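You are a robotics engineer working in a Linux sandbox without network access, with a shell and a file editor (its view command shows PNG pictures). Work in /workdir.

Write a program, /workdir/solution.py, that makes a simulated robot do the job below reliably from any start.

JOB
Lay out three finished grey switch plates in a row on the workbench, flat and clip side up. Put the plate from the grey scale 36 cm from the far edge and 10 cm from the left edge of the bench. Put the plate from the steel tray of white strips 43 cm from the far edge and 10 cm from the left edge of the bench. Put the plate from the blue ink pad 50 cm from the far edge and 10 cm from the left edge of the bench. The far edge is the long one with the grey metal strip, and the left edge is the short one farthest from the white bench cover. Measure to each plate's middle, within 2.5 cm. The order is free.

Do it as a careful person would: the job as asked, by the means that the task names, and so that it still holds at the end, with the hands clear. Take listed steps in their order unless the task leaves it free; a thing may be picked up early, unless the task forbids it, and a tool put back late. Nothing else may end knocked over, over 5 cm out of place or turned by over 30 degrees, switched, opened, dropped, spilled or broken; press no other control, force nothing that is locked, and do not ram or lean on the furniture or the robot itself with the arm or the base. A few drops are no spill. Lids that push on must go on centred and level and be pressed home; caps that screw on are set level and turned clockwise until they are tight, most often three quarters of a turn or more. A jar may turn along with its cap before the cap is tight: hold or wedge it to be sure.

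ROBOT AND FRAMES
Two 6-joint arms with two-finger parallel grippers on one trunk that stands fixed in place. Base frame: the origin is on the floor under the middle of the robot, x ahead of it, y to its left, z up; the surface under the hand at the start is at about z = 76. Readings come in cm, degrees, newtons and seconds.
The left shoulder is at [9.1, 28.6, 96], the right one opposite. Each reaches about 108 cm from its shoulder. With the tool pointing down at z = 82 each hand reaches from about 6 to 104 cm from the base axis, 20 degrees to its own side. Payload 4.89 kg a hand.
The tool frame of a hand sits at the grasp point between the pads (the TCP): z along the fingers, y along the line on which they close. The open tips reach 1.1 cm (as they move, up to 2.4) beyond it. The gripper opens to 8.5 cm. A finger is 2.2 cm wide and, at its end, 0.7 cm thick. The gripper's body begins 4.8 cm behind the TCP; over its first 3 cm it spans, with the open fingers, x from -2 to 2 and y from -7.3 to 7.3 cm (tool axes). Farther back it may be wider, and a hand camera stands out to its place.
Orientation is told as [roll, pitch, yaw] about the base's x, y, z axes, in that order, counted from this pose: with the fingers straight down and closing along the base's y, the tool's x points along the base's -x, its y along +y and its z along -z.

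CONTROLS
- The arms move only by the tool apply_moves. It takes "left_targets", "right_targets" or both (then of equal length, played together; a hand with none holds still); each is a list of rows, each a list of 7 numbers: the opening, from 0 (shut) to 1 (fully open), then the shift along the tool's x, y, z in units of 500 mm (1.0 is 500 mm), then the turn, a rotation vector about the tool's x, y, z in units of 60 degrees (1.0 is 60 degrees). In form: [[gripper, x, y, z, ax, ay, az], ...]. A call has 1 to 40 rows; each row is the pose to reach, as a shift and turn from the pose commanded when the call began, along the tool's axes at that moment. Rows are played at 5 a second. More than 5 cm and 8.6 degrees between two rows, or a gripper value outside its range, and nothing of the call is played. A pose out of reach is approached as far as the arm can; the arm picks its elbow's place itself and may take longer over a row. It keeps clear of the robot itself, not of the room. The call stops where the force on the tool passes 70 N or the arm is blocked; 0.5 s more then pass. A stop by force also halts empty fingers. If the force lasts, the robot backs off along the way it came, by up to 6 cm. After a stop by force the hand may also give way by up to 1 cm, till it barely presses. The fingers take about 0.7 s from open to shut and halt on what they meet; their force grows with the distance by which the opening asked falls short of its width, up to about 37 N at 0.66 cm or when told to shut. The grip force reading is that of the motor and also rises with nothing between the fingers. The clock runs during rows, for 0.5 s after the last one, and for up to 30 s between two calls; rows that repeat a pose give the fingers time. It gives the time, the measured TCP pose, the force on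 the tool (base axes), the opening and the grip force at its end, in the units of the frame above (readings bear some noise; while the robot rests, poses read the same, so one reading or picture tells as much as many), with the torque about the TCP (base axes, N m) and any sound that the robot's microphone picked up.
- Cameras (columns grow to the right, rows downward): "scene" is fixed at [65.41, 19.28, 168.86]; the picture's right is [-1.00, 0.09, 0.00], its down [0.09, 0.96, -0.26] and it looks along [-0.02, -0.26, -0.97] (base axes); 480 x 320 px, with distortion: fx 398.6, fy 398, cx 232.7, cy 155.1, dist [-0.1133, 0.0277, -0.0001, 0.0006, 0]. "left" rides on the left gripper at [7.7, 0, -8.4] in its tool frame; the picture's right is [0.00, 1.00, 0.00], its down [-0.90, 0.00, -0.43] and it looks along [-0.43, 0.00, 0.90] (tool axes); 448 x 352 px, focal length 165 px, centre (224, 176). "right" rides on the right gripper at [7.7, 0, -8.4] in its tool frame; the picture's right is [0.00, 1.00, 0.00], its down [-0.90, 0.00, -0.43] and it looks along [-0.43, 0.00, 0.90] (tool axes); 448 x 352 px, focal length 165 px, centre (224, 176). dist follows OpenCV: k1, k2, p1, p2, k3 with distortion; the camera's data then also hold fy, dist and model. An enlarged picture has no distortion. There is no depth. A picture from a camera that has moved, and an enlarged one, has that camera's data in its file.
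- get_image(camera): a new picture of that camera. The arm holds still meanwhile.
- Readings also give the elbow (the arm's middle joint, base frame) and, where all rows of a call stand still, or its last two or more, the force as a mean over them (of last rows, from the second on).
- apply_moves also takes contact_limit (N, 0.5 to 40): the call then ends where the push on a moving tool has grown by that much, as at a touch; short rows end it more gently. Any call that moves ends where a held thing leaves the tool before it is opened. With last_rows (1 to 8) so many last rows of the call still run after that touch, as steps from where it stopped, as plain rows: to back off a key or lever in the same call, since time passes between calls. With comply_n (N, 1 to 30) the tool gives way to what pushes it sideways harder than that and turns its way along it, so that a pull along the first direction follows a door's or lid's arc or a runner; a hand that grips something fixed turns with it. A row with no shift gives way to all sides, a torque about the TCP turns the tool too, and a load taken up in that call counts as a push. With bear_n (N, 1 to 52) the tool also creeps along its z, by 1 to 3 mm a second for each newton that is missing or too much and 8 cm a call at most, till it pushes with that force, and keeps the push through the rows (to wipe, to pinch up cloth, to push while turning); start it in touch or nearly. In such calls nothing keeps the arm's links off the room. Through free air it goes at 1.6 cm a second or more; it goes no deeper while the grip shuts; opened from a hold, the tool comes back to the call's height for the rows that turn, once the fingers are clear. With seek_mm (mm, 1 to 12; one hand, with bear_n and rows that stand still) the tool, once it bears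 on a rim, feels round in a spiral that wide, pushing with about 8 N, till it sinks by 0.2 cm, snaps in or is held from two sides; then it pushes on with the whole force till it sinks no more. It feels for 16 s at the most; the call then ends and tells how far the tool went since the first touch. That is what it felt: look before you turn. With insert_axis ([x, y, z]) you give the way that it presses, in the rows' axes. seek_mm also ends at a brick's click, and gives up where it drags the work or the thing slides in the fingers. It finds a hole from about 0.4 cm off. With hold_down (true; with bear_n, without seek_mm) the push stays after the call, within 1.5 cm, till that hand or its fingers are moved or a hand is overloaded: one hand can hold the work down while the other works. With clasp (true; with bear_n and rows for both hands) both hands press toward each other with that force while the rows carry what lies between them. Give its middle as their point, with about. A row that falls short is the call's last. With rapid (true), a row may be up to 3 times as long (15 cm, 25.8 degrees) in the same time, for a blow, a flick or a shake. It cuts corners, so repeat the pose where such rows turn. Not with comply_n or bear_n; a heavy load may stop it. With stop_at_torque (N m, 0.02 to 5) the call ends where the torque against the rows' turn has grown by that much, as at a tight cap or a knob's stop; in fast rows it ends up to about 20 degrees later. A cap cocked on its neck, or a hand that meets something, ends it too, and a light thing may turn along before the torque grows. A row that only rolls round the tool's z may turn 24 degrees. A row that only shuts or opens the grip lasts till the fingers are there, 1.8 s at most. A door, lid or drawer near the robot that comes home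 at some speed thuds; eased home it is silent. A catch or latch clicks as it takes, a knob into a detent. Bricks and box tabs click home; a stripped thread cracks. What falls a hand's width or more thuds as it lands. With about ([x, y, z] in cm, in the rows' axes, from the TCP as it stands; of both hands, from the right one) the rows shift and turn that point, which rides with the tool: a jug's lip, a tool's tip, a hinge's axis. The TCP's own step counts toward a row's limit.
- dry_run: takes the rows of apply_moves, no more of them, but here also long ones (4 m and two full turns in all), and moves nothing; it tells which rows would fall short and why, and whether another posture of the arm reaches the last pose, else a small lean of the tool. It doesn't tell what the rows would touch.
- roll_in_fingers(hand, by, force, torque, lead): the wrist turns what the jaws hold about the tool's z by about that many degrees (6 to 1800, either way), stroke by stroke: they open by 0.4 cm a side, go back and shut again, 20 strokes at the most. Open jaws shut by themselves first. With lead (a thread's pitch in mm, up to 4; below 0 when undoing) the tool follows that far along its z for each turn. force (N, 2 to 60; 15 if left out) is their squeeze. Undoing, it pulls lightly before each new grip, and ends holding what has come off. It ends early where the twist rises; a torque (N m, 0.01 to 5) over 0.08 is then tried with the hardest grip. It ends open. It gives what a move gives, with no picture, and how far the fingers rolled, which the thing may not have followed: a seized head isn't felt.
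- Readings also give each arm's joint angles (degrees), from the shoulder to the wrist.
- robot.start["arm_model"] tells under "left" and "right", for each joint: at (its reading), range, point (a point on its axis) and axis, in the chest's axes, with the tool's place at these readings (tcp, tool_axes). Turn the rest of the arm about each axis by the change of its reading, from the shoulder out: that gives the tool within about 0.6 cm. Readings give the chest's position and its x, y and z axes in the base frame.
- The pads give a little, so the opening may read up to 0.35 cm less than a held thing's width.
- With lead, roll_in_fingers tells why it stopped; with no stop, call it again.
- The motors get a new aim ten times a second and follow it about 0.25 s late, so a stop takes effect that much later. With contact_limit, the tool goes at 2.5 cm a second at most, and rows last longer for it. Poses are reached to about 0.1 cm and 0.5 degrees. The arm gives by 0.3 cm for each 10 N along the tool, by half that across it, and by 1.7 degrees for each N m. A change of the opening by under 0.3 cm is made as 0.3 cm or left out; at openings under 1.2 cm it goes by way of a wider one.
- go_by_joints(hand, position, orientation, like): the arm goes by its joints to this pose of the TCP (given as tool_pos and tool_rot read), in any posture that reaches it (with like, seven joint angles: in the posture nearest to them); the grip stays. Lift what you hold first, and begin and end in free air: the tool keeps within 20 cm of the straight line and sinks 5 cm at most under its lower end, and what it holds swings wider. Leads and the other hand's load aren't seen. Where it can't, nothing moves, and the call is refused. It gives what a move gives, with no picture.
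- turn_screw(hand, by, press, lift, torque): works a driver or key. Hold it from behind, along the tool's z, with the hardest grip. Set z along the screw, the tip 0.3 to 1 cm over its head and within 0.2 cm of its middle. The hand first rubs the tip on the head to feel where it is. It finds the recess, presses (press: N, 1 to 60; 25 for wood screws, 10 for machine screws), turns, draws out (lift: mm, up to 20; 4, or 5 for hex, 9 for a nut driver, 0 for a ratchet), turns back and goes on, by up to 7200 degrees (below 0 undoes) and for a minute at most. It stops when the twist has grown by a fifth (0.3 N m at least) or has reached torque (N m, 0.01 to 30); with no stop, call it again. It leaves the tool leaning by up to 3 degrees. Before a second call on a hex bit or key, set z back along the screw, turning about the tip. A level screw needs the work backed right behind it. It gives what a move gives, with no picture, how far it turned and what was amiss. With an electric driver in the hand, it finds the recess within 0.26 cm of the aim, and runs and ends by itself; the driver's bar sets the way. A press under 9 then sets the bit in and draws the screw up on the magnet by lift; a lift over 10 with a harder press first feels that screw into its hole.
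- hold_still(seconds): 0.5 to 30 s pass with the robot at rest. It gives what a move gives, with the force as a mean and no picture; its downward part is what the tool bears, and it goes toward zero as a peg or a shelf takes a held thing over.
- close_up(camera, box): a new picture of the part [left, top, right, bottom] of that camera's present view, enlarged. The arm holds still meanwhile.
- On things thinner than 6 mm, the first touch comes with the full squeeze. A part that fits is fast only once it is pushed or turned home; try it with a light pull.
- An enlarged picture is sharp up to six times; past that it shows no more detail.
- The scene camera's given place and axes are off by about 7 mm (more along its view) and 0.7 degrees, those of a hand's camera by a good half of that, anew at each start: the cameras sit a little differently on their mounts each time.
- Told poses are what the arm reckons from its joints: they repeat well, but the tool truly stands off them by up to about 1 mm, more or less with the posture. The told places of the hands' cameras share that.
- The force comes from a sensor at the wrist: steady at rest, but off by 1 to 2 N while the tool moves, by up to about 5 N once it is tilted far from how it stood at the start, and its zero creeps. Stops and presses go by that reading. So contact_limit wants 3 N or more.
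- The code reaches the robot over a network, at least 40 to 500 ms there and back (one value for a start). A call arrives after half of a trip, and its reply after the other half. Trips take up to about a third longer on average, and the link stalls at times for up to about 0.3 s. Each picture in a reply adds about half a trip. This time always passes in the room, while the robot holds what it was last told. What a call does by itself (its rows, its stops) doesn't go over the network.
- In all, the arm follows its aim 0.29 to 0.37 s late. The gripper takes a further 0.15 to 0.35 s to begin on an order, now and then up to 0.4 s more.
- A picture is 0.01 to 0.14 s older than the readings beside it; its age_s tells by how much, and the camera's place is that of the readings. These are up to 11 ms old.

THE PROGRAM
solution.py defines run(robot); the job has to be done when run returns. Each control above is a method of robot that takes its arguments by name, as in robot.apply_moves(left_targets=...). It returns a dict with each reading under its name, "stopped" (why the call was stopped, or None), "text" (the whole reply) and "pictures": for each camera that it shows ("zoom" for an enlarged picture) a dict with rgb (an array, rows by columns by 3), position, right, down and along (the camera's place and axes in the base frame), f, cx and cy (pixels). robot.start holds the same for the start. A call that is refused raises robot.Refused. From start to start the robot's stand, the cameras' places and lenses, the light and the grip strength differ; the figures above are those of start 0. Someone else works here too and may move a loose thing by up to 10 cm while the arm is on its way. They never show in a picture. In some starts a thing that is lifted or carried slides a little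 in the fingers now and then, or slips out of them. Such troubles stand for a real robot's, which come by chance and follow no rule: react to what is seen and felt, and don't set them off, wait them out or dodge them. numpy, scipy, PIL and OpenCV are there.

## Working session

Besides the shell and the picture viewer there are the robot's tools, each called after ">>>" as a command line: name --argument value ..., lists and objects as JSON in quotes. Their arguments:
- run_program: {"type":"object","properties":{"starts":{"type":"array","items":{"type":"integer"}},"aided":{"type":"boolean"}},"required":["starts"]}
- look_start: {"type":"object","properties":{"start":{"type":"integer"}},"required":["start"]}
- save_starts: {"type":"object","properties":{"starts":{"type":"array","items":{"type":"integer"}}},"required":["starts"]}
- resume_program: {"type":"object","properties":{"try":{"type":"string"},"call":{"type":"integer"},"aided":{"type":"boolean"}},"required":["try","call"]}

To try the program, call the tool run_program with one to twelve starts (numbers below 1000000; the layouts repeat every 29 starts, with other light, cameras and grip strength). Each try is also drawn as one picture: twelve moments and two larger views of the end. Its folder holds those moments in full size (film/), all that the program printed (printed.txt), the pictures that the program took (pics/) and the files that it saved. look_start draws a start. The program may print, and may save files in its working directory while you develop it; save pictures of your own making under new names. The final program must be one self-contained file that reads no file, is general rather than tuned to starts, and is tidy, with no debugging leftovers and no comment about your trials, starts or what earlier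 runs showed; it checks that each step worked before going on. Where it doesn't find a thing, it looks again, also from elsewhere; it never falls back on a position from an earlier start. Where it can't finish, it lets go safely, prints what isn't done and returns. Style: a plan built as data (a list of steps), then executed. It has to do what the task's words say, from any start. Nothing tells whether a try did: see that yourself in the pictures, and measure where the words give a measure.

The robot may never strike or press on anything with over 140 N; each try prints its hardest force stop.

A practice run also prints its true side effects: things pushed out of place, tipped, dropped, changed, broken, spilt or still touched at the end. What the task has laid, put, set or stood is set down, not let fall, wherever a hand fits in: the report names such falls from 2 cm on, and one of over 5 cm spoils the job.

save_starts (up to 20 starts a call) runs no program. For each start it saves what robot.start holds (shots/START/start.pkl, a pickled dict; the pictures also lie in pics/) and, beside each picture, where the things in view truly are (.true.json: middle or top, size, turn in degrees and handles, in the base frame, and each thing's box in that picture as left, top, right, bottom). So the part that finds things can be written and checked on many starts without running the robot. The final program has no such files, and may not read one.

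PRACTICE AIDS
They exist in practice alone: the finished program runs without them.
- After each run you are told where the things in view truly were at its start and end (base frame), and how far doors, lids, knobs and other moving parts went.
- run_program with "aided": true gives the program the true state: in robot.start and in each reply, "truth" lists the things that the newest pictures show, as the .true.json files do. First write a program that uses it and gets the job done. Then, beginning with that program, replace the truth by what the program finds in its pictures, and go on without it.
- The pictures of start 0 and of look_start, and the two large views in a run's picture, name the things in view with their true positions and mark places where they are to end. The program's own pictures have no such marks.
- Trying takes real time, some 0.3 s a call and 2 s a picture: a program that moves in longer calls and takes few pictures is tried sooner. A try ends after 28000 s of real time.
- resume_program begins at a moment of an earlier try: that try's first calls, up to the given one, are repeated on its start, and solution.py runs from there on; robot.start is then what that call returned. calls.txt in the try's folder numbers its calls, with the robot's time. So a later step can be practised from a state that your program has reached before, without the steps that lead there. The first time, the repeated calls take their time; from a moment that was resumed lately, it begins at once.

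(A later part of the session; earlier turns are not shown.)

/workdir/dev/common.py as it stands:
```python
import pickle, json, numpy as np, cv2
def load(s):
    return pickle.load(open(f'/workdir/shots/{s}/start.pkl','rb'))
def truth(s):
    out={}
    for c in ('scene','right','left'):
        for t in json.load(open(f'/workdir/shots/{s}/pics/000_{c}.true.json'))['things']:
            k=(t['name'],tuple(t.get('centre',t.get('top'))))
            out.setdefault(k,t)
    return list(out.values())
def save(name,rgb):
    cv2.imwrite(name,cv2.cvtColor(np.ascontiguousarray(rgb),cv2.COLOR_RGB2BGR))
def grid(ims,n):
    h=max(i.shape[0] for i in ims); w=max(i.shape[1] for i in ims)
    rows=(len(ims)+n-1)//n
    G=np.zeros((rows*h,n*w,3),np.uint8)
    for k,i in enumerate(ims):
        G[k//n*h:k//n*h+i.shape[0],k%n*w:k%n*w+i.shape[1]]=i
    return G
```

View /workdir/dev/a.png

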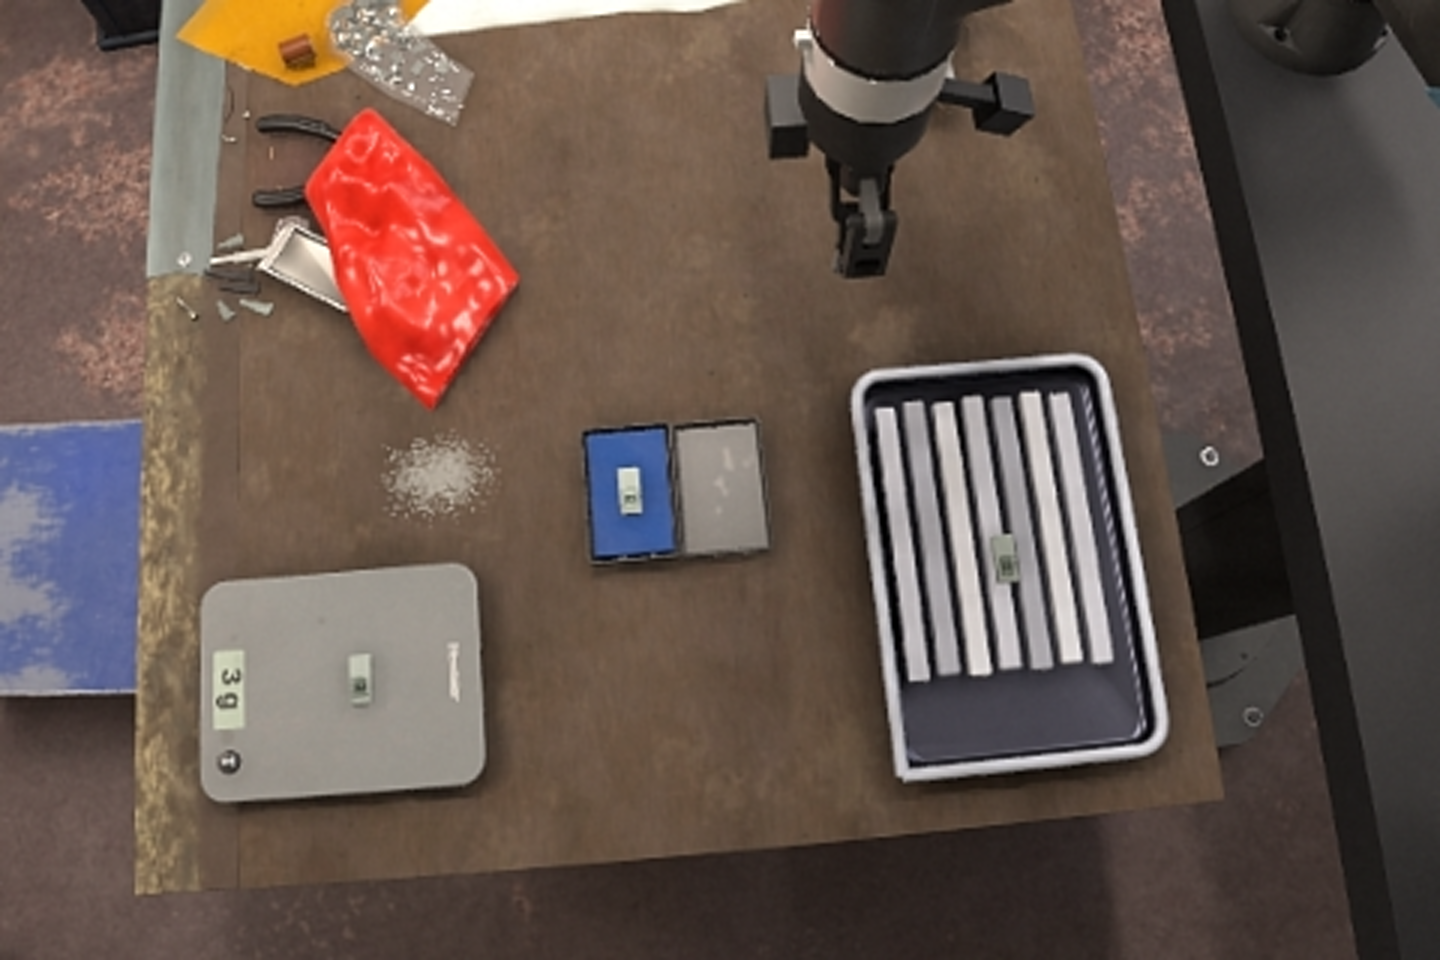

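View /workdir/dev/b.png

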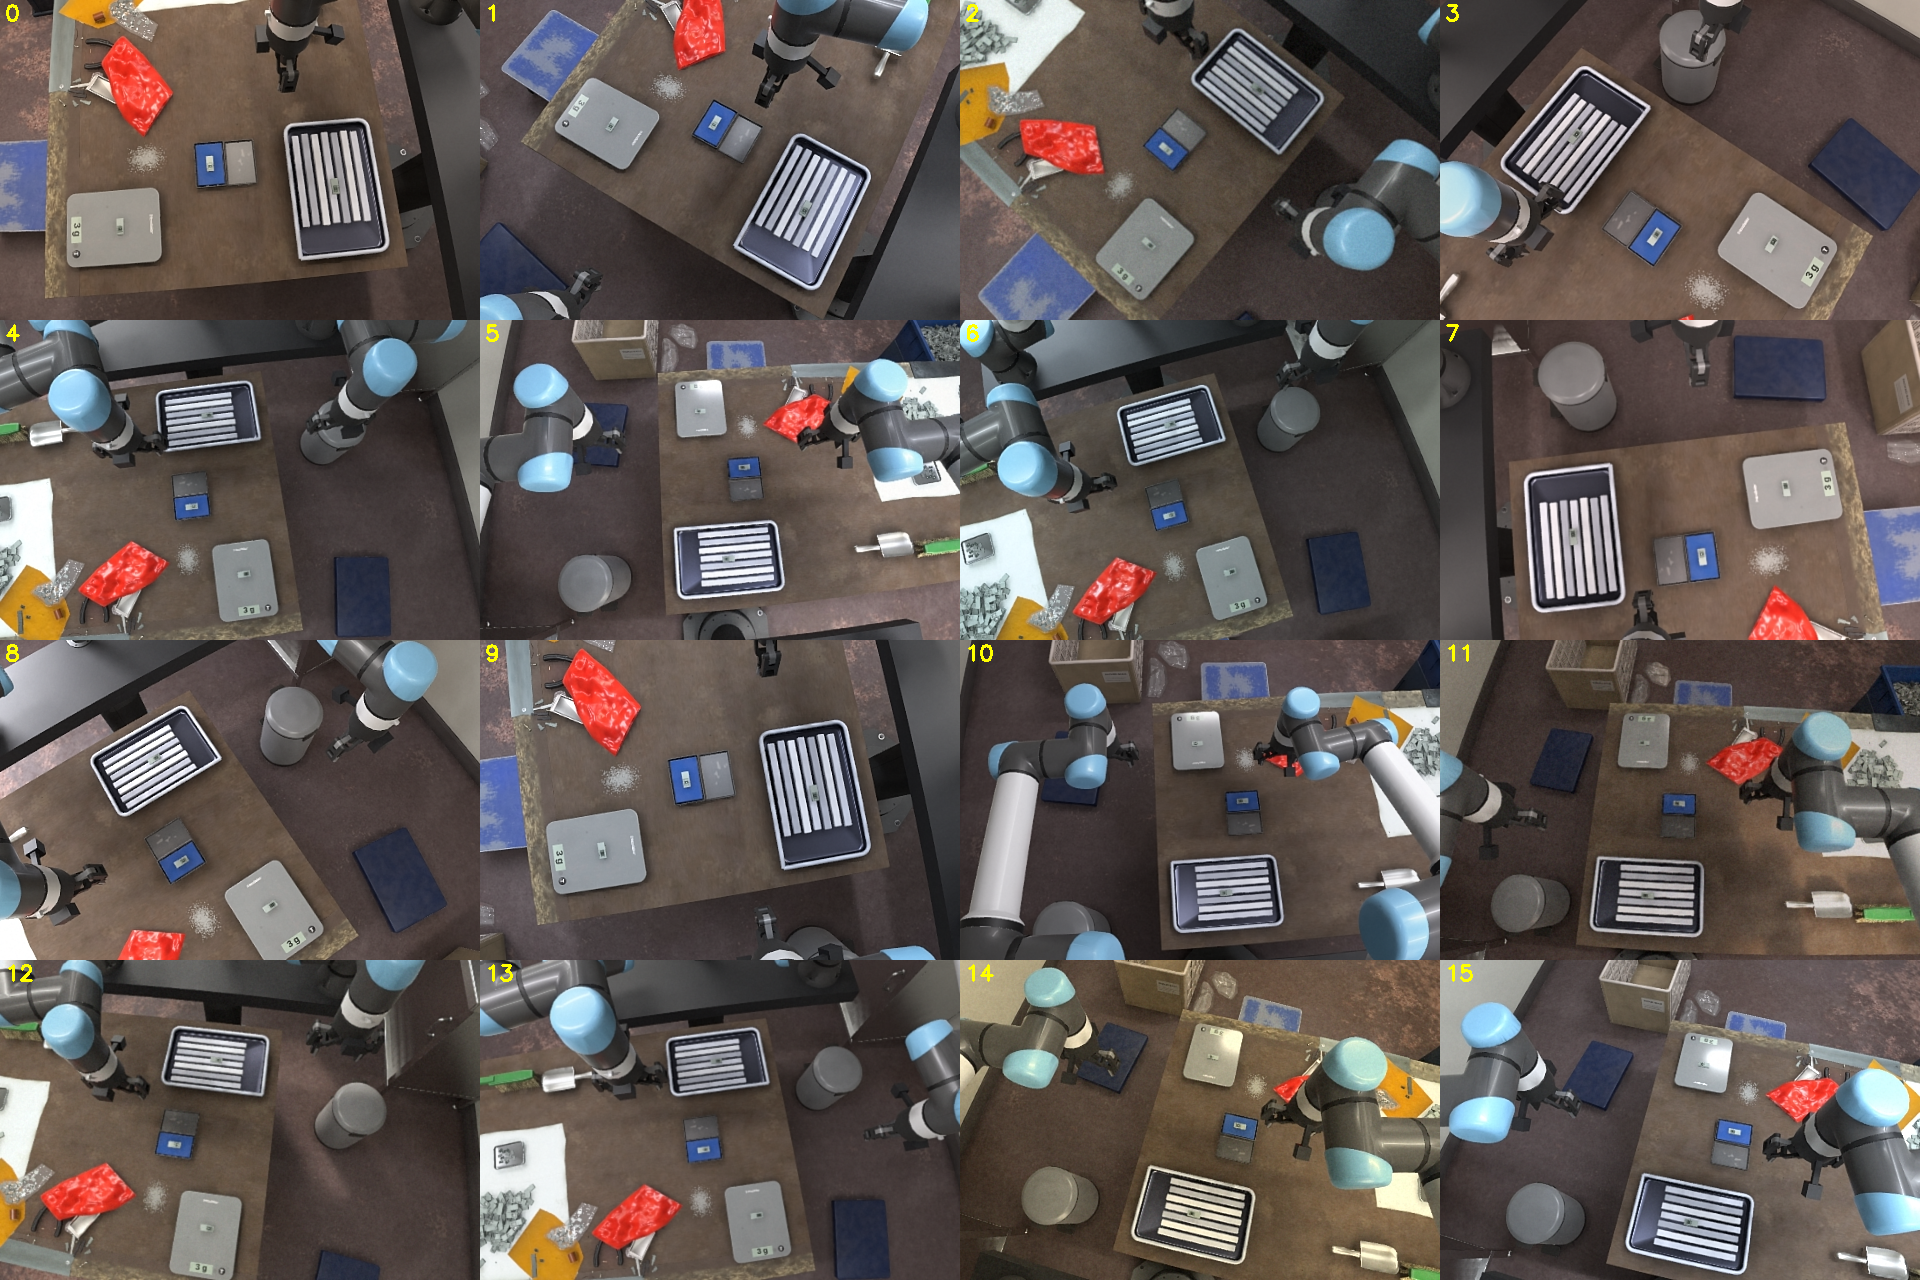

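```bash
cd /workdir/dev; cat >> common.py <<'EOF'
def project(p,P):
    d=np.asarray(P,float)-p['position']
    z=d@p['along']; x=d@p['right']/z; y=d@p['down']/z
    if p.get('dist') is not None:
        k1,k2,p1,p2,k3=p['dist']; r=x*x+y*y; g=1+k1*r+k2*r*r+k3*r**3
        x,y=x*g+2*p1*x*y+p2*(r+2*x*x), y*g+p1*(r+2*y*y)+2*p2*x*y
    return p['cx']+p['f']*x, p['cy']+p.get('fy',p['f'])*y
def ortho(p,x0,x1,y0,y1,z,res):
    X,Y=np.meshgrid(np.arange(x0,x1,res),np.arange(y0,y1,res),indexing='ij')
    u,v=project(p,np.dstack([X,Y,np.full_like(X,z)]))
    return cv2.remap(p['rgb'],u.astype('f4'),v.astype('f4'),cv2.INTER_CUBIC)
def offs(s):
    t=[t for t in truth(s) if t['name']=='ink pad'][0]['centre']
    return t[0]-66,t[1]+3
EOF
python3 -c "
from common import *
ims=[]
for s in range(20):
    ox,oy=offs(s)
    i=ortho(load(s)['pictures']['scene'],20+ox,120+ox,-55+oy,40+oy,76,0.25)
    cv2.line(i,(0,360),(40,360),(0,255,0),1);cv2.line(i,(300,360),(380,360),(0,255,0),1); cv2.line(i,(320,0),(320,60),(0,255,0),1);cv2.line(i,(320,340),(320,400),(0,255,0),1)
    cv2.putText(i,str(s),(5,20),0,0.7,(255,255,0),2); ims.append(i)
save('b.png',grid(ims,5))
seen={}
for s in range(40):
    ox,oy=offs(s)
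    for t in truth(s):
        c=np.array(t.get('centre',t.get('top')))-[ox,oy,0]
        seen.setdefault((t['name'],tuple(np.round(c,1).tolist())),t)
for k,t in sorted(seen.items()):
    if k[0] not in ('moulded switch plate','contact clip'): print(k,t['size'],t['yaw'],t.get('foot_top_z'))
"
```

```text
('amber tape roll', (96.8, -46.6, 77.1)) [2.3, 2.8, 2.2] 108.0 [76.0, 78.2]
('amber tape roll', (96.8, -46.5, 77.1)) [2.3, 2.8, 2.2] 108.0 [76.0, 78.2]
('assembled switch plate', (41.0, 5.0, 77.8)) [3.7, 1.7, 0.5] 90.0 [77.6, 78.1]
('assembled switch plate', (69.6, -3.0, 77.6)) [3.7, 1.7, 0.5] 90.0 [77.4, 77.9]
('assembled switch plate', (91.2, 10.0, 78.0)) [3.7, 1.7, 0.5] 90.0 [77.8, 78.3]Traceback (most recent call last):
  File "<string>", line 17, in <module>
    if k[0] not in ('moulded switch plate','contact clip'): print(k,t['size'],t['yaw'],t.get('foot_top_z'))
                                                                    ~^^^^^^^^
KeyError: 'size'
```

View /workdir/dev/b.png

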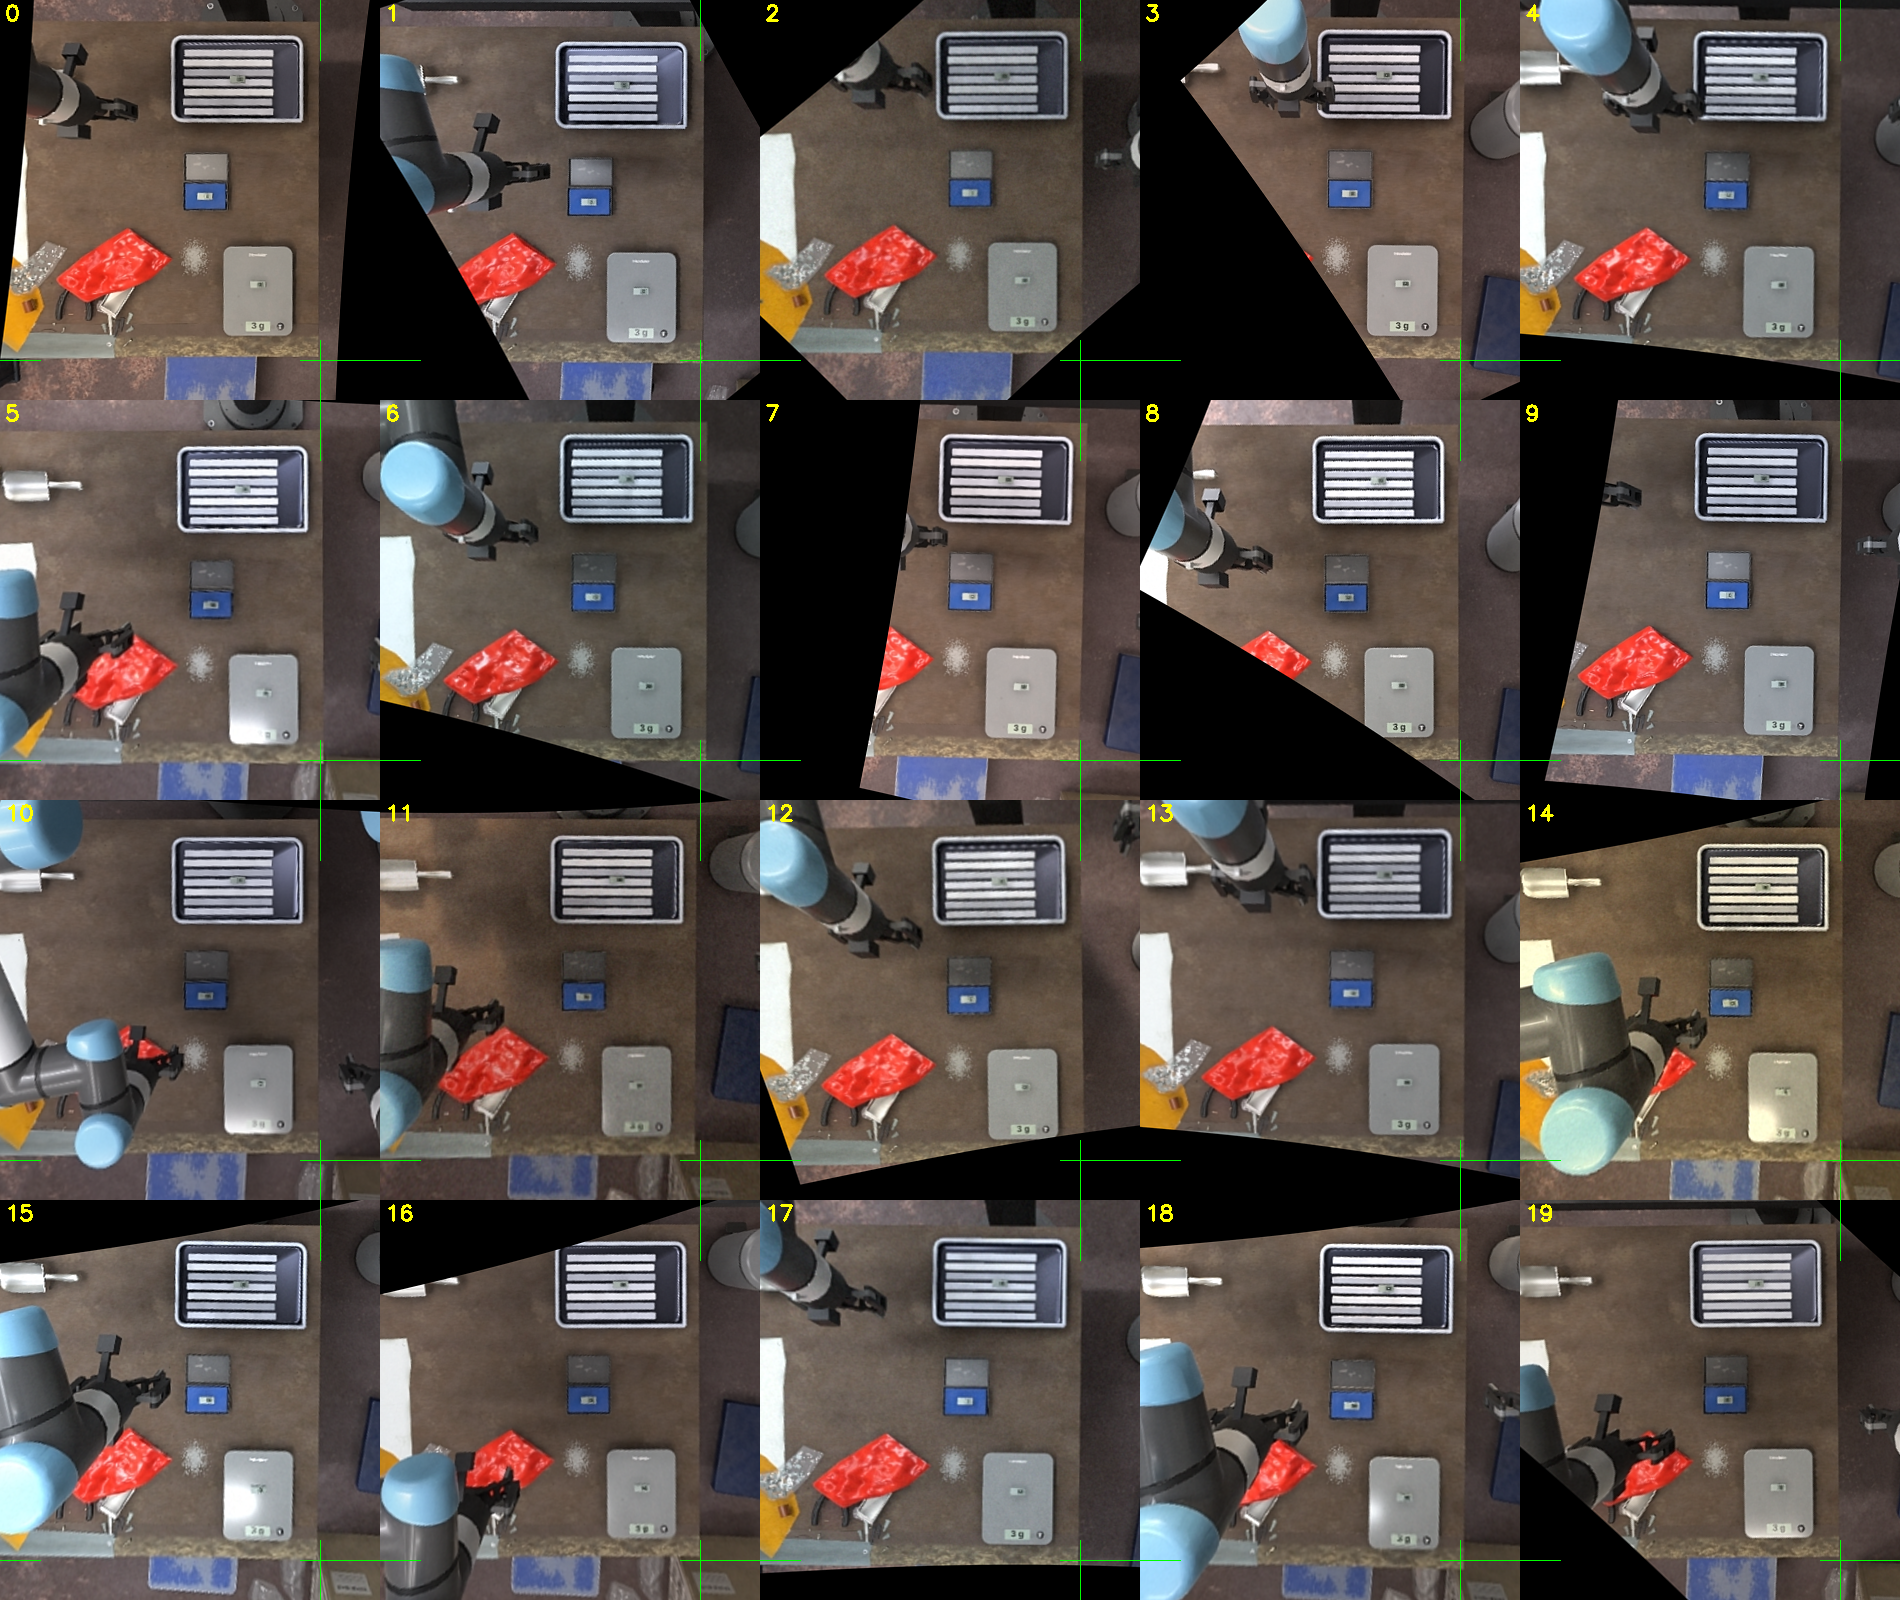

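```bash
cd /workdir; cat > dev/head.py <<'EOF'
import numpy as np, cv2, pickle
from scipy.spatial.transform import Rotation as Rot
R0=np.diag([-1.,1,-1])
def frame(rpy): return Rot.from_euler('xyz',rpy,degrees=True).as_matrix()@R0
class A:
    def __init__(s,robot,hand):
        s.r=robot; s.h=hand; s.last=robot.start; s.g=1.0
    def pose(s): return np.array(s.last[s.h+'_tool_pos']), frame(s.last[s.h+'_tool_rot'])
    def go(s,p,rpy=(0,0,0),g=None,step=4.0,hold=1,**kw):
        if g is not None: s.g=g
        p0,R=s.pose()
        d=R.T@(np.array(p,float)-p0); w=Rot.from_matrix(R.T@frame(rpy)).as_rotvec(degrees=True)
        n=int(max(1,np.ceil(np.linalg.norm(d)/step),np.ceil(np.linalg.norm(w)/8)))
        rows=[[s.g,*(d*k/n/50),*(w*k/n/60)] for k in list(range(1,n+1))+[n]*hold]
        s.last=s.r.apply_moves(**{s.h+'_targets':[[float(x) for x in r] for r in rows]},**kw)
        return s.last
LOG={}
def keep(name,rep):
    LOG[name]=rep
    pickle.dump(LOG,open('log.pkl','wb'))
EOF
cp dev/head.py solution.py; cat >> solution.py <<'EOF'
def run(robot):
    L=A(robot,'left'); R=A(robot,'right')
    r=R.go([50,-45,105]); print(r['text']); print(list(r['pictures']), r.keys())
    keep('scene',robot.get_image(camera='scene'))
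    keep('scenez',robot.close_up(camera='scene',box=[60,120,400,300]))
    print(LOG['scenez']['text'],{k:(v if k!='rgb' else v.shape) for k,v in LOG['scenez']['pictures']['zoom'].items()})
    for name,p in (('scale',[91.2,10,78]),('ink',[69.6,-3,77.6]),('tray',[41,5,77.8])):
        for h in (14,5):
            r=L.go([p[0]+(5 if h==14 else 0),p[1],p[2]+h],g=1 if h==14 else 0.65,hold=3); print(name,h,r['time_s'],r['left_tool_pos'],r['left_tool_rot'],r['left_opening'],r['stopped'],list(r['pictures']))
            im=robot.get_image(camera='left'); keep(f'{name}{h}',im)
            c=im['pictures']['left']; d=np.array(p)-c['position']; u=c['cx']+c['f']*d@c['right']/(d@c['along']); v=c['cy']+c['f']*d@c['down']/(d@c['along'])
            w=56
            keep(f'{name}{h}z',robot.close_up(camera='left',box=[int(u-w),int(v-44),int(u+w),int(v+44)]))
            print({k:(v if k!='rgb' else v.shape) for k,v in LOG[f'{name}{h}z']['pictures']['zoom'].items()})
        L.go([p[0],p[1],90])
    L.go([66,15,86])
    for g in (1.0,0.8,0.7,0.6,0.5,0.43,0.3,0.2,0.0):
        L.go([66,15,79.5],g=g,hold=4)
        r=L.go([66,15,76.5],step=0.2,hold=0,contact_limit=3)
        print('touch',g,r['time_s'],r['left_tool_pos'],r['left_opening'],r['left_ft_force'],r['stopped'])
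        r=robot.hold_still(seconds=0.5); L.last=r
        print('   still',r['left_tool_pos'],r['left_ft_force'],r['left_gripper_force'])
        L.go([66,15,79.5])
    print(r['text'])
    L.go([66,15,95],g=1)
    for k,(p,rpy) in enumerate((([100,20,105],(0,0,0)),([70,22,105],(0,0,0)),([98,-10,105],(0,0,0)))):
        r=L.go(p,rpy); print(r['left_tool_pos'],r['left_tool_rot'],r['stopped'])
        keep(f'edge{k}',robot.get_image(camera='left'))
EOF
```

```text
(no output)
```

>>> run_program --starts '[0]'

```text
start 0: the program ran to its end; ended at 102 s after 68 calls; force stops 0; side effects: none; picture: runs/003_start0/film.png
truly, at the start (base frame, cm): assembled switch plate middle [91.2, 10.0, 78.0], turned 90.0 degrees; workbench top [80.0, -73.0, 76.0], turned 90.0 degrees; assembled switch plate middle [69.6, -3.0, 77.6], turned 90.0 degrees; assembled switch plate middle [41.0, 5.0, 77.8], turned 90.0 degrees; white plastic strip middle [48.8, 2.8, 77.0], turned 180.0 degrees; ink pad middle [66.0, -3.0, 76.8], turned 90.0 degrees; white plastic strip middle [46.4, 2.5, 77.0], turned 180.0 degrees; fitted contact clip middle [69.6, -2.4, 77.7], turned 90.0 degrees; white plastic strip middle [44.0, 2.8, 77.0], turned 180.0 degrees; white plastic strip middle [41.6, 2.5, 77.0], turned 180.0 degrees; white plastic strip middle [39.2, 2.8, 77.0], turned 180.0 degrees; fitted contact clip middle [41.0, 5.6, 77.9], turned 90.0 degrees; steel tray middle [41.0, 5.0, 77.2], turned 180.0 degrees; white plastic strip middle [36.8, 2.5, 77.0], turned 180.0 degrees; white plastic strip middle [34.4, 2.8, 77.0], turned 180.0 degrees; metal scoop middle [40.0, -45.0, 78.1], turned 90.0 degrees
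truly, at the end (base frame, cm): assembled switch plate middle [91.2, 10.0, 78.0], turned 90.0 degrees; assembled switch plate middle [69.6, -3.0, 77.6], turned 90.0 degrees; assembled switch plate middle [41.0, 5.0, 77.8], turned 90.0 degrees; digital scale middle [93.0, 10.0, 76.9], turned 90.0 degrees; metal scoop middle [40.0, -45.0, 78.1], turned 90.0 degrees; fitted contact clip middle [69.6, -2.4, 77.7], turned 90.0 degrees; digital scale tare button middle [101.6, 15.5, 77.9], slid to -0.0 (shut 0.0, open 0.2); ink pad middle [66.0, -3.0, 76.8], turned 90.0 degrees; hand brush middle [37.5, -70.4, 79.9], turned 90.0 degrees; steel clip dish middle [63.0, -67.5, 76.5], turned 94.0 degrees; moulded switch plate middle [74.9, -60.5, 76.2], turned -56.0 degrees; moulded switch plate middle [76.6, -61.8, 76.7], turned -96.0 degrees; red plastic bag middle [87.9, -27.2, 77.4]; plastic sprue middle [100.2, -22.3, 76.2], turned 157.0 degrees; small parts tin middle [94.5, -24.9, 76.7], turned 148.0 degrees; moulded switch plate middle [78.3, -61.0, 76.2], turned -126.0 degrees
truly, parts that move: digital scale tare button slides from 0 (shut) to 2 (open) mm: -0 at the start, -0 to -0 on the way, -0 at the end
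 78.11] 5.12 [-1.1, -0.8, 0.0] stopped in row 9 (left hand): the force on the tool changed by as much as was asked; the commanded pose now lies on the row's line, as far along as the tool got
   still [65.98, 15.01, 78.11] [-0.6, -0.8, -0.2] 0.0
touch 0.5 63.6 [65.99, 14.93, 78.26] 4.25 [-0.8, 0.1, 0.1] stopped in row 9 (left hand): the force on the tool changed by as much as was asked; the commanded pose now lies on the row's line, as far along as the tool got
   still [65.99, 14.93, 78.27] [-0.6, -0.3, 0.0] 0.1
touch 0.43 70.2 [66.0, 14.97, 78.32] 3.63 [0.3, -0.8, -0.3] stopped in row 8 (left hand): the force on the tool changed by as much as was asked; the commanded pose now lies on the row's line, as far along as the tool got
   still [66.0, 14.98, 78.33] [0.0, -0.2, 0.4] 0.0
touch 0.3 76.7 [66.02, 15.05, 78.44] 2.51 [-0.8, -1.0, 0.4] stopped in row 8 (left hand): the force on the tool changed by as much as was asked; the commanded pose now lies on the row's line, as far along as the tool got
   still [66.02, 15.05, 78.44] [-0.8, -0.8, 0.5] 0.0
touch 0.2 83.3 [66.01, 15.02, 78.46] 1.71 [-0.4, -0.9, 1.4] stopped in row 7 (left hand): the force on the tool changed by as much as was asked; the commanded pose now lies on the row's line, as far along as the tool got
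   still [66.01, 15.02, 78.46] [0.0, -0.6, 0.9] 0.0
touch 0.0 90.0 [65.99, 15.01, 78.42] 0.0 [-0.7, -0.5, -0.3] stopped in row 8 (left hand): the force on the tool changed by as much as was asked; the commanded pose now lies on the row's line, as far along as the tool got
   still [65.99, 15.01, 78.42] [-0.9, -0.3, -0.7] 26.1
time_s: 91.2
left_tool_pos: [65.99, 15.01, 78.42]
left_tool_rot: [0.0, -0.1, 0.0]
left_ft_force: [-0.9, -0.3, -0.7]
left_mean force: [-0.71, -0.36, -0.6]
left_moment: [0.07, -0.14, 0.03]
left_opening: 0.0
left_gripper_force: 26.1
left_joint angles: [12.5, 37.7, 0.0, 95.8, 133.6, 90.0, 12.5]
left_elbow: [31.2, 35.7, 129.6]
right_tool_pos: [49.97, -45.01, 104.97]
right_tool_rot: [0.1, 0.0, 0.2]
right_ft_force: [-0.2, 0.1, -0.9]
right_mean force: [-0.23, 0.07, -0.74]
right_moment: [-0.02, -0.02, -0.01]
right_opening: 8.53
right_gripper_force: 0.0
right_joint angles: [-21.6, -8.3, 0.0, 111.4, 103.0, 90.0, -21.8]
right_elbow: [0.51, -39.12, 138.0]
chest position: [0.0, -0.01, 96.0]
chest axes: [[1.0, 0.0, 0.0], [0.0, 1.0, 0.0], [0.0, 0.0, 1.0]]
[89.77, 18.59, 101.95] [-0.1, -0.1, 0.0] None
[69.97, 21.91, 104.91] [-0.1, -0.1, 0.0] None
[83.96, 6.05, 104.77] [0.2, -0.2, 0.0] None
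```

```bash
cd /workdir; ls runs/003_start0 runs/003_start0/pics | head -60; head -c 6500 runs/003_start0/printed.txt; head -20 runs/003_start0/calls.txt; cd dev; python3 -c "
from common import *
L=pickle.load(open('../runs/003_start0/log.pkl','rb'))
ims=[]
for k,v in L.items():
    for c,p in v['pictures'].items():
        i=p['rgb'].copy(); print(k,c,i.shape); cv2.putText(i,k,(5,20),0,0.7,(255,255,0),2); ims.append(i)
save('b.png',grid(ims[2:14],4)); save('a.png',grid(ims[:2]+ims[14:],3))
"
```

```text
runs/003_start0:
calls.txt
film
film.png
log.pkl
pics
printed.txt
solution.py

runs/003_start0/pics:
000_left.json
000_left.png
000_right.json
000_right.png
000_scene.json
000_scene.png
002_scene.json
002_scene.png
003_zoom.json
003_zoom.png
005_left.json
005_left.png
006_zoom.json
006_zoom.png
009_left.json
009_left.png
010_zoom.json
010_zoom.png
014_left.json
014_left.png
015_zoom.json
015_zoom.png
017_left.json
017_left.png
018_zoom.json
018_zoom.png
022_left.json
022_left.png
023_zoom.json
023_zoom.png
025_left.json
025_left.png
026_zoom.json
026_zoom.png
078_left.json
078_left.png
080_left.json
080_left.png
083_left.json
083_left.png
time_s: 2.5
left_tool_pos: [60.99, 40.95, 102.71]
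left_tool_rot: [0.0, 0.0, 0.0]
left_ft_force: [-0.1, -0.7, -0.6]
left_moment: [0.1, -0.02, -0.01]
left_opening: 8.53
left_gripper_force: 0.0
left_joint angles: [-13.0, 7.8, 0.0, 98.8, 106.6, 90.0, -13.0]
left_elbow: [11.81, 42.61, 138.09]
right_tool_pos: [49.96, -45.02, 104.96]
right_tool_rot: [0.1, 0.0, 0.2]
right_ft_force: [0.3, 0.1, -0.2]
right_moment: [-0.06, 0.06, -0.01]
right_opening: 8.53
right_gripper_force: 0.1
right_joint angles: [-21.6, -8.4, 0.0, 111.4, 103.0, 89.9, -21.8]
right_elbow: [0.5, -39.09, 138.0]
right joints allow a turn about the tool's z of: [190.0, -150.0]
chest position: [0.0, -0.01, 96.0]
chest axes: [[1.0, -0.0001, 0.0], [0.0001, 1.0, 0.0], [0.0, 0.0, 1.0]]
[] dict_keys(['stopped', 'text', 'time_s', 'left_tool_pos', 'left_tool_rot', 'left_ft_force', 'left_moment', 'left_opening', 'left_gripper_force', 'left_joint angles', 'left_elbow', 'right_tool_pos', 'right_tool_rot', 'right_ft_force', 'right_moment', 'right_opening', 'right_gripper_force', 'right_joint angles', 'right_elbow', "right joints allow a turn about the tool's z of", 'chest position', 'chest axes', 'pictures'])
1.36 times; it has an f, cx and cy of its own {'position': array([ 65.41,  19.28, 168.86]), 'right': array([-0.9961,  0.0883,  0.    ]), 'down': array([ 0.0853,  0.9625, -0.2575]), 'along': array([-0.0227, -0.2565, -0.9663]), 'f': 543.0, 'cx': 244.1, 'cy': 81.8, 'age_s': 0.023, 'rgb': (320, 480, 3)}
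scale 14 7.3 [91.5, 14.11, 93.3] [0.1, -0.3, 0.1] 8.53 None []
{'position': array([ 83.86,  14.1 , 101.72]), 'right': array([-0.0018,  1.    ,  0.0029]), 'down': array([9.007e-01, 3.000e-04, 4.343e-01]), 'along': array([ 0.4343,  0.0035, -0.9007]), 'f': 660.4, 'cx': 340.0, 'cy': 276.0, 'age_s': 0.051, 'rgb': (352, 448, 3)}
scale 5 10.1 [91.21, 9.99, 83.08] [-0.3, 0.1, 0.0] 5.52 None []
{'position': array([83.61, 10.05, 91.53]), 'right': array([-0.0016,  1.    , -0.0046]), 'down': array([0.9034, 0.0034, 0.4287]), 'along': array([ 0.4287, -0.0035, -0.9034]), 'f': 660.4, 'cx': 224.0, 'cy': 132.0, 'age_s': 0.051, 'rgb': (352, 448, 3)}
ink 14 15.7 [74.7, -3.12, 91.65] [0.3, 0.4, 0.1] 8.53 None []
{'position': array([ 67.18,  -3.15, 100.12]), 'right': array([-0.002 ,  1.    ,  0.0063]), 'down': array([ 9.062e-01, -8.000e-04,  4.229e-01]), 'along': array([ 0.4229,  0.0066, -0.9062]), 'f': 660.4, 'cx': 224.0, 'cy': 404.0, 'age_s': 0.026, 'rgb': (352, 448, 3)}
ink 5 18.3 [69.64, -3.04, 82.68] [-0.2, 0.1, 0.1] 5.52 None []
{'position': array([62.03, -3.  , 91.12]), 'right': array([-0.0018,  1.    , -0.0028]), 'down': array([0.9036, 0.0028, 0.4284]), 'along': array([ 0.4284, -0.0017, -0.9036]), 'f': 660.4, 'cx': 224.0, 'cy': 132.0, 'age_s': 0.026, 'rgb': (352, 448, 3)}
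tray 14 23.2 [46.02, 4.97, 91.79] [0.1, -0.1, 0.1] 8.53 None []
{'position': array([ 38.38,   4.95, 100.22]), 'right': array([-0.002 ,  1.    ,  0.0038]), 'down': array([9.023e-01, 2.000e-04, 4.312e-01]), 'along': array([ 0.4312,  0.0043, -0.9023]), 'f': 660.4, 'cx': 228.0, 'cy': 404.0, 'age_s': 0.027, 'rgb': (352, 448, 3)}
tray 5 25.8 [40.92, 5.01, 82.79] [0.1, -0.1, 0.1] 5.52 None []
{'position': array([33.32,  5.  , 91.21]), 'right': array([-0.0016,  1.    ,  0.0033]), 'down': array([9.023e-01, 1.000e-04, 4.312e-01]), 'along': array([ 0.4312,  0.0037, -0.9023]), 'f': 660.4, 'cx': 228.0, 'cy': 128.0, 'age_s': 0.031, 'rgb': (352, 448, 3)}
touch 1.0 36.0 [66.05, 14.99, 77.1] 8.53 [-0.7, -0.5, 0.8] stopped in row 15 (left hand): the force on the tool changed by as much as was asked; the commanded pose now lies on the row's line, as far along as the tool got
   still [66.06, 14.98, 77.1] [-0.7, -0.8, 0.1] 0.1
touch 0.8 43.1 [66.06, 14.99, 77.72] 6.85 [-0.5, -0.7, 0.6] stopped in row 11 (left hand): the force on the tool changed by as much as was asked; the commanded pose now lies on the row's line, as far along as the tool got
   still [66.06, 14.99, 77.73] [-0.7, -0.8, 0.5] 0.0
touch 0.7 50.2 [66.01, 15.0, 77.96] 5.92 [-0.5, -1.0, 0.5] stopped in row 10 (left hand): the force on the tool changed by as much as was asked; the commanded pose now lies on the row's line, as far along as the tool got
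   still [66.01, 15.01, 77.97] [-0.8, -1.0, 0.1] 0.1
touch 0.6 57.0 [65.98, 15.01, 78.11] 5.12 [-1.1, -0.8, 0.0] stopped in row 9 (left hand): the force on the tool changed by as much as was asked; the commanded pose now lies on the row's line, as far along as the tool got
   still [65.98, 15.01, 78.11] [-0.6, -0.8, -0.2] 0.0
touch 0.5 63.6 [65.99, 14.93, 78.26] 4.25 [-0.8, 0.1, 0.1] stopped in row 9 (left hand): the force on the tool changed by as much as was asked; the commanded pose now lies on the row's line, as far along as the tool got
   still [65.99, 14.93, 78.27] [-0.6, -0.3, 0.0] 0.1
touch 0.43 70.2 [66.0, 14.97, 78.32] 3.63 [0.3, -0.8, -0.3] stopped in row 8 (left hand): the force on the tool changed by as much as was asked; the commanded pose now lies on the row's line, as far along as the tool got
   still [66.0, 14.98, 78.33] [0.0, -0.2, 0.4] 0.0
touch 0.3 76.7 [66.02, 15.05, 78.44] 2.51 [-0.8, -1.0, 0.4] stopped in row 8 (left hand): the force on the tool changed by as much as was asked; the commanded pose now lies on the row's line, as far along as the tool got
   still [66.02, 15.05, 78.44] [-0.8, -0.8, 0.5] 0.0
touch 0.2 83.3 [66.01, 15.02, 78.46] 1.71 [-0.4, -0.9, 1.4] stopped in row 7 (left hand): the force on the tool changed by as much as was asked; the commanded pose now lies on the row's line, as far along as the tool got
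   still [66.01, 15.02, 78.46] [0.0, -0.6, 0.9] 0.0
touch 0.0 90.0 [65.99, 15.01, 78.42] 0.0 [-0.7, -0.5, -0.3] stopped in row 8 (left hand): the force on the tool changed by as much as was asked; the commanded pose now lies on the row's line, as far along as the tool got
   still [65.99, 15.01, 78.42] [-0.9, -0.3, -0.7] 26.1
time_s: 91.2
left_tool_pos: [65.99, 15.01, 78.42]
left_tool_rot: [0.0, -0.1, 0.0]
left_ft_force: [-0.9, -0.3, -0.7]
left_mean force: [-0.71, -0.36, -0.6]
left_moment: [0.07, -0.14, 0.03]
left_opening: 0.0
left_gripper_force: 26.1
left_joint angles: [12.5, 37.7, 0.0, 95.8, 133.6, 90.0, 12.5]
left_elbow: [31.2, 35.7, 129.6]
right_tool_pos: [49.97, -45.01, 104.97]
right_tool_rot: [0.1, 0.0, 0.2]
right_ft_force: [-0.2, 0.1, -0.9]
right_mean force: [-0.23, 0.07, -0.74]
right_moment: [-0.02, -0.02, -0.01]
right_opening: 8.53
right_gripper_force: 0.0
right_joint angles: [-21.6, -8.3, 0.0, 111.4, 103.0, 90.0, -21.8]
right_elbow: [0.51, -1 2.5 s apply_moves
2 2.8 s get_image
3 3.1 s close_up
4 7.3 s apply_moves
5 7.6 s get_image
6 8.0 s close_up
7 10.1 s apply_moves
8 10.3 s get_image
9 10.6 s close_up
10 12.3 s apply_moves
11 15.7 s apply_moves
12 15.9 s get_image
13 16.2 s close_up
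14 18.3 s apply_moves
15 18.5 s get_image
16 18.8 s close_up
17 20.3 s apply_moves
18 23.2 s apply_moves
19 23.4 s get_image
20 23.7 s close_up
scene scene (320, 480, 3)
scenez zoom (320, 480, 3)
scale14 left (352, 448, 3)
scale14z zoom (352, 448, 3)
scale5 left (352, 448, 3)
scale5z zoom (352, 448, 3)
ink14 left (352, 448, 3)
ink14z zoom (352, 448, 3)
ink5 left (352, 448, 3)
ink5z zoom (352, 448, 3)
tray14 left (352, 448, 3)
tray14z zoom (352, 448, 3)
tray5 left (352, 448, 3)
tray5z zoom (352, 448, 3)
edge0 left (352, 448, 3)
edge1 left (352, 448, 3)
edge2 left (352, 448, 3)
```

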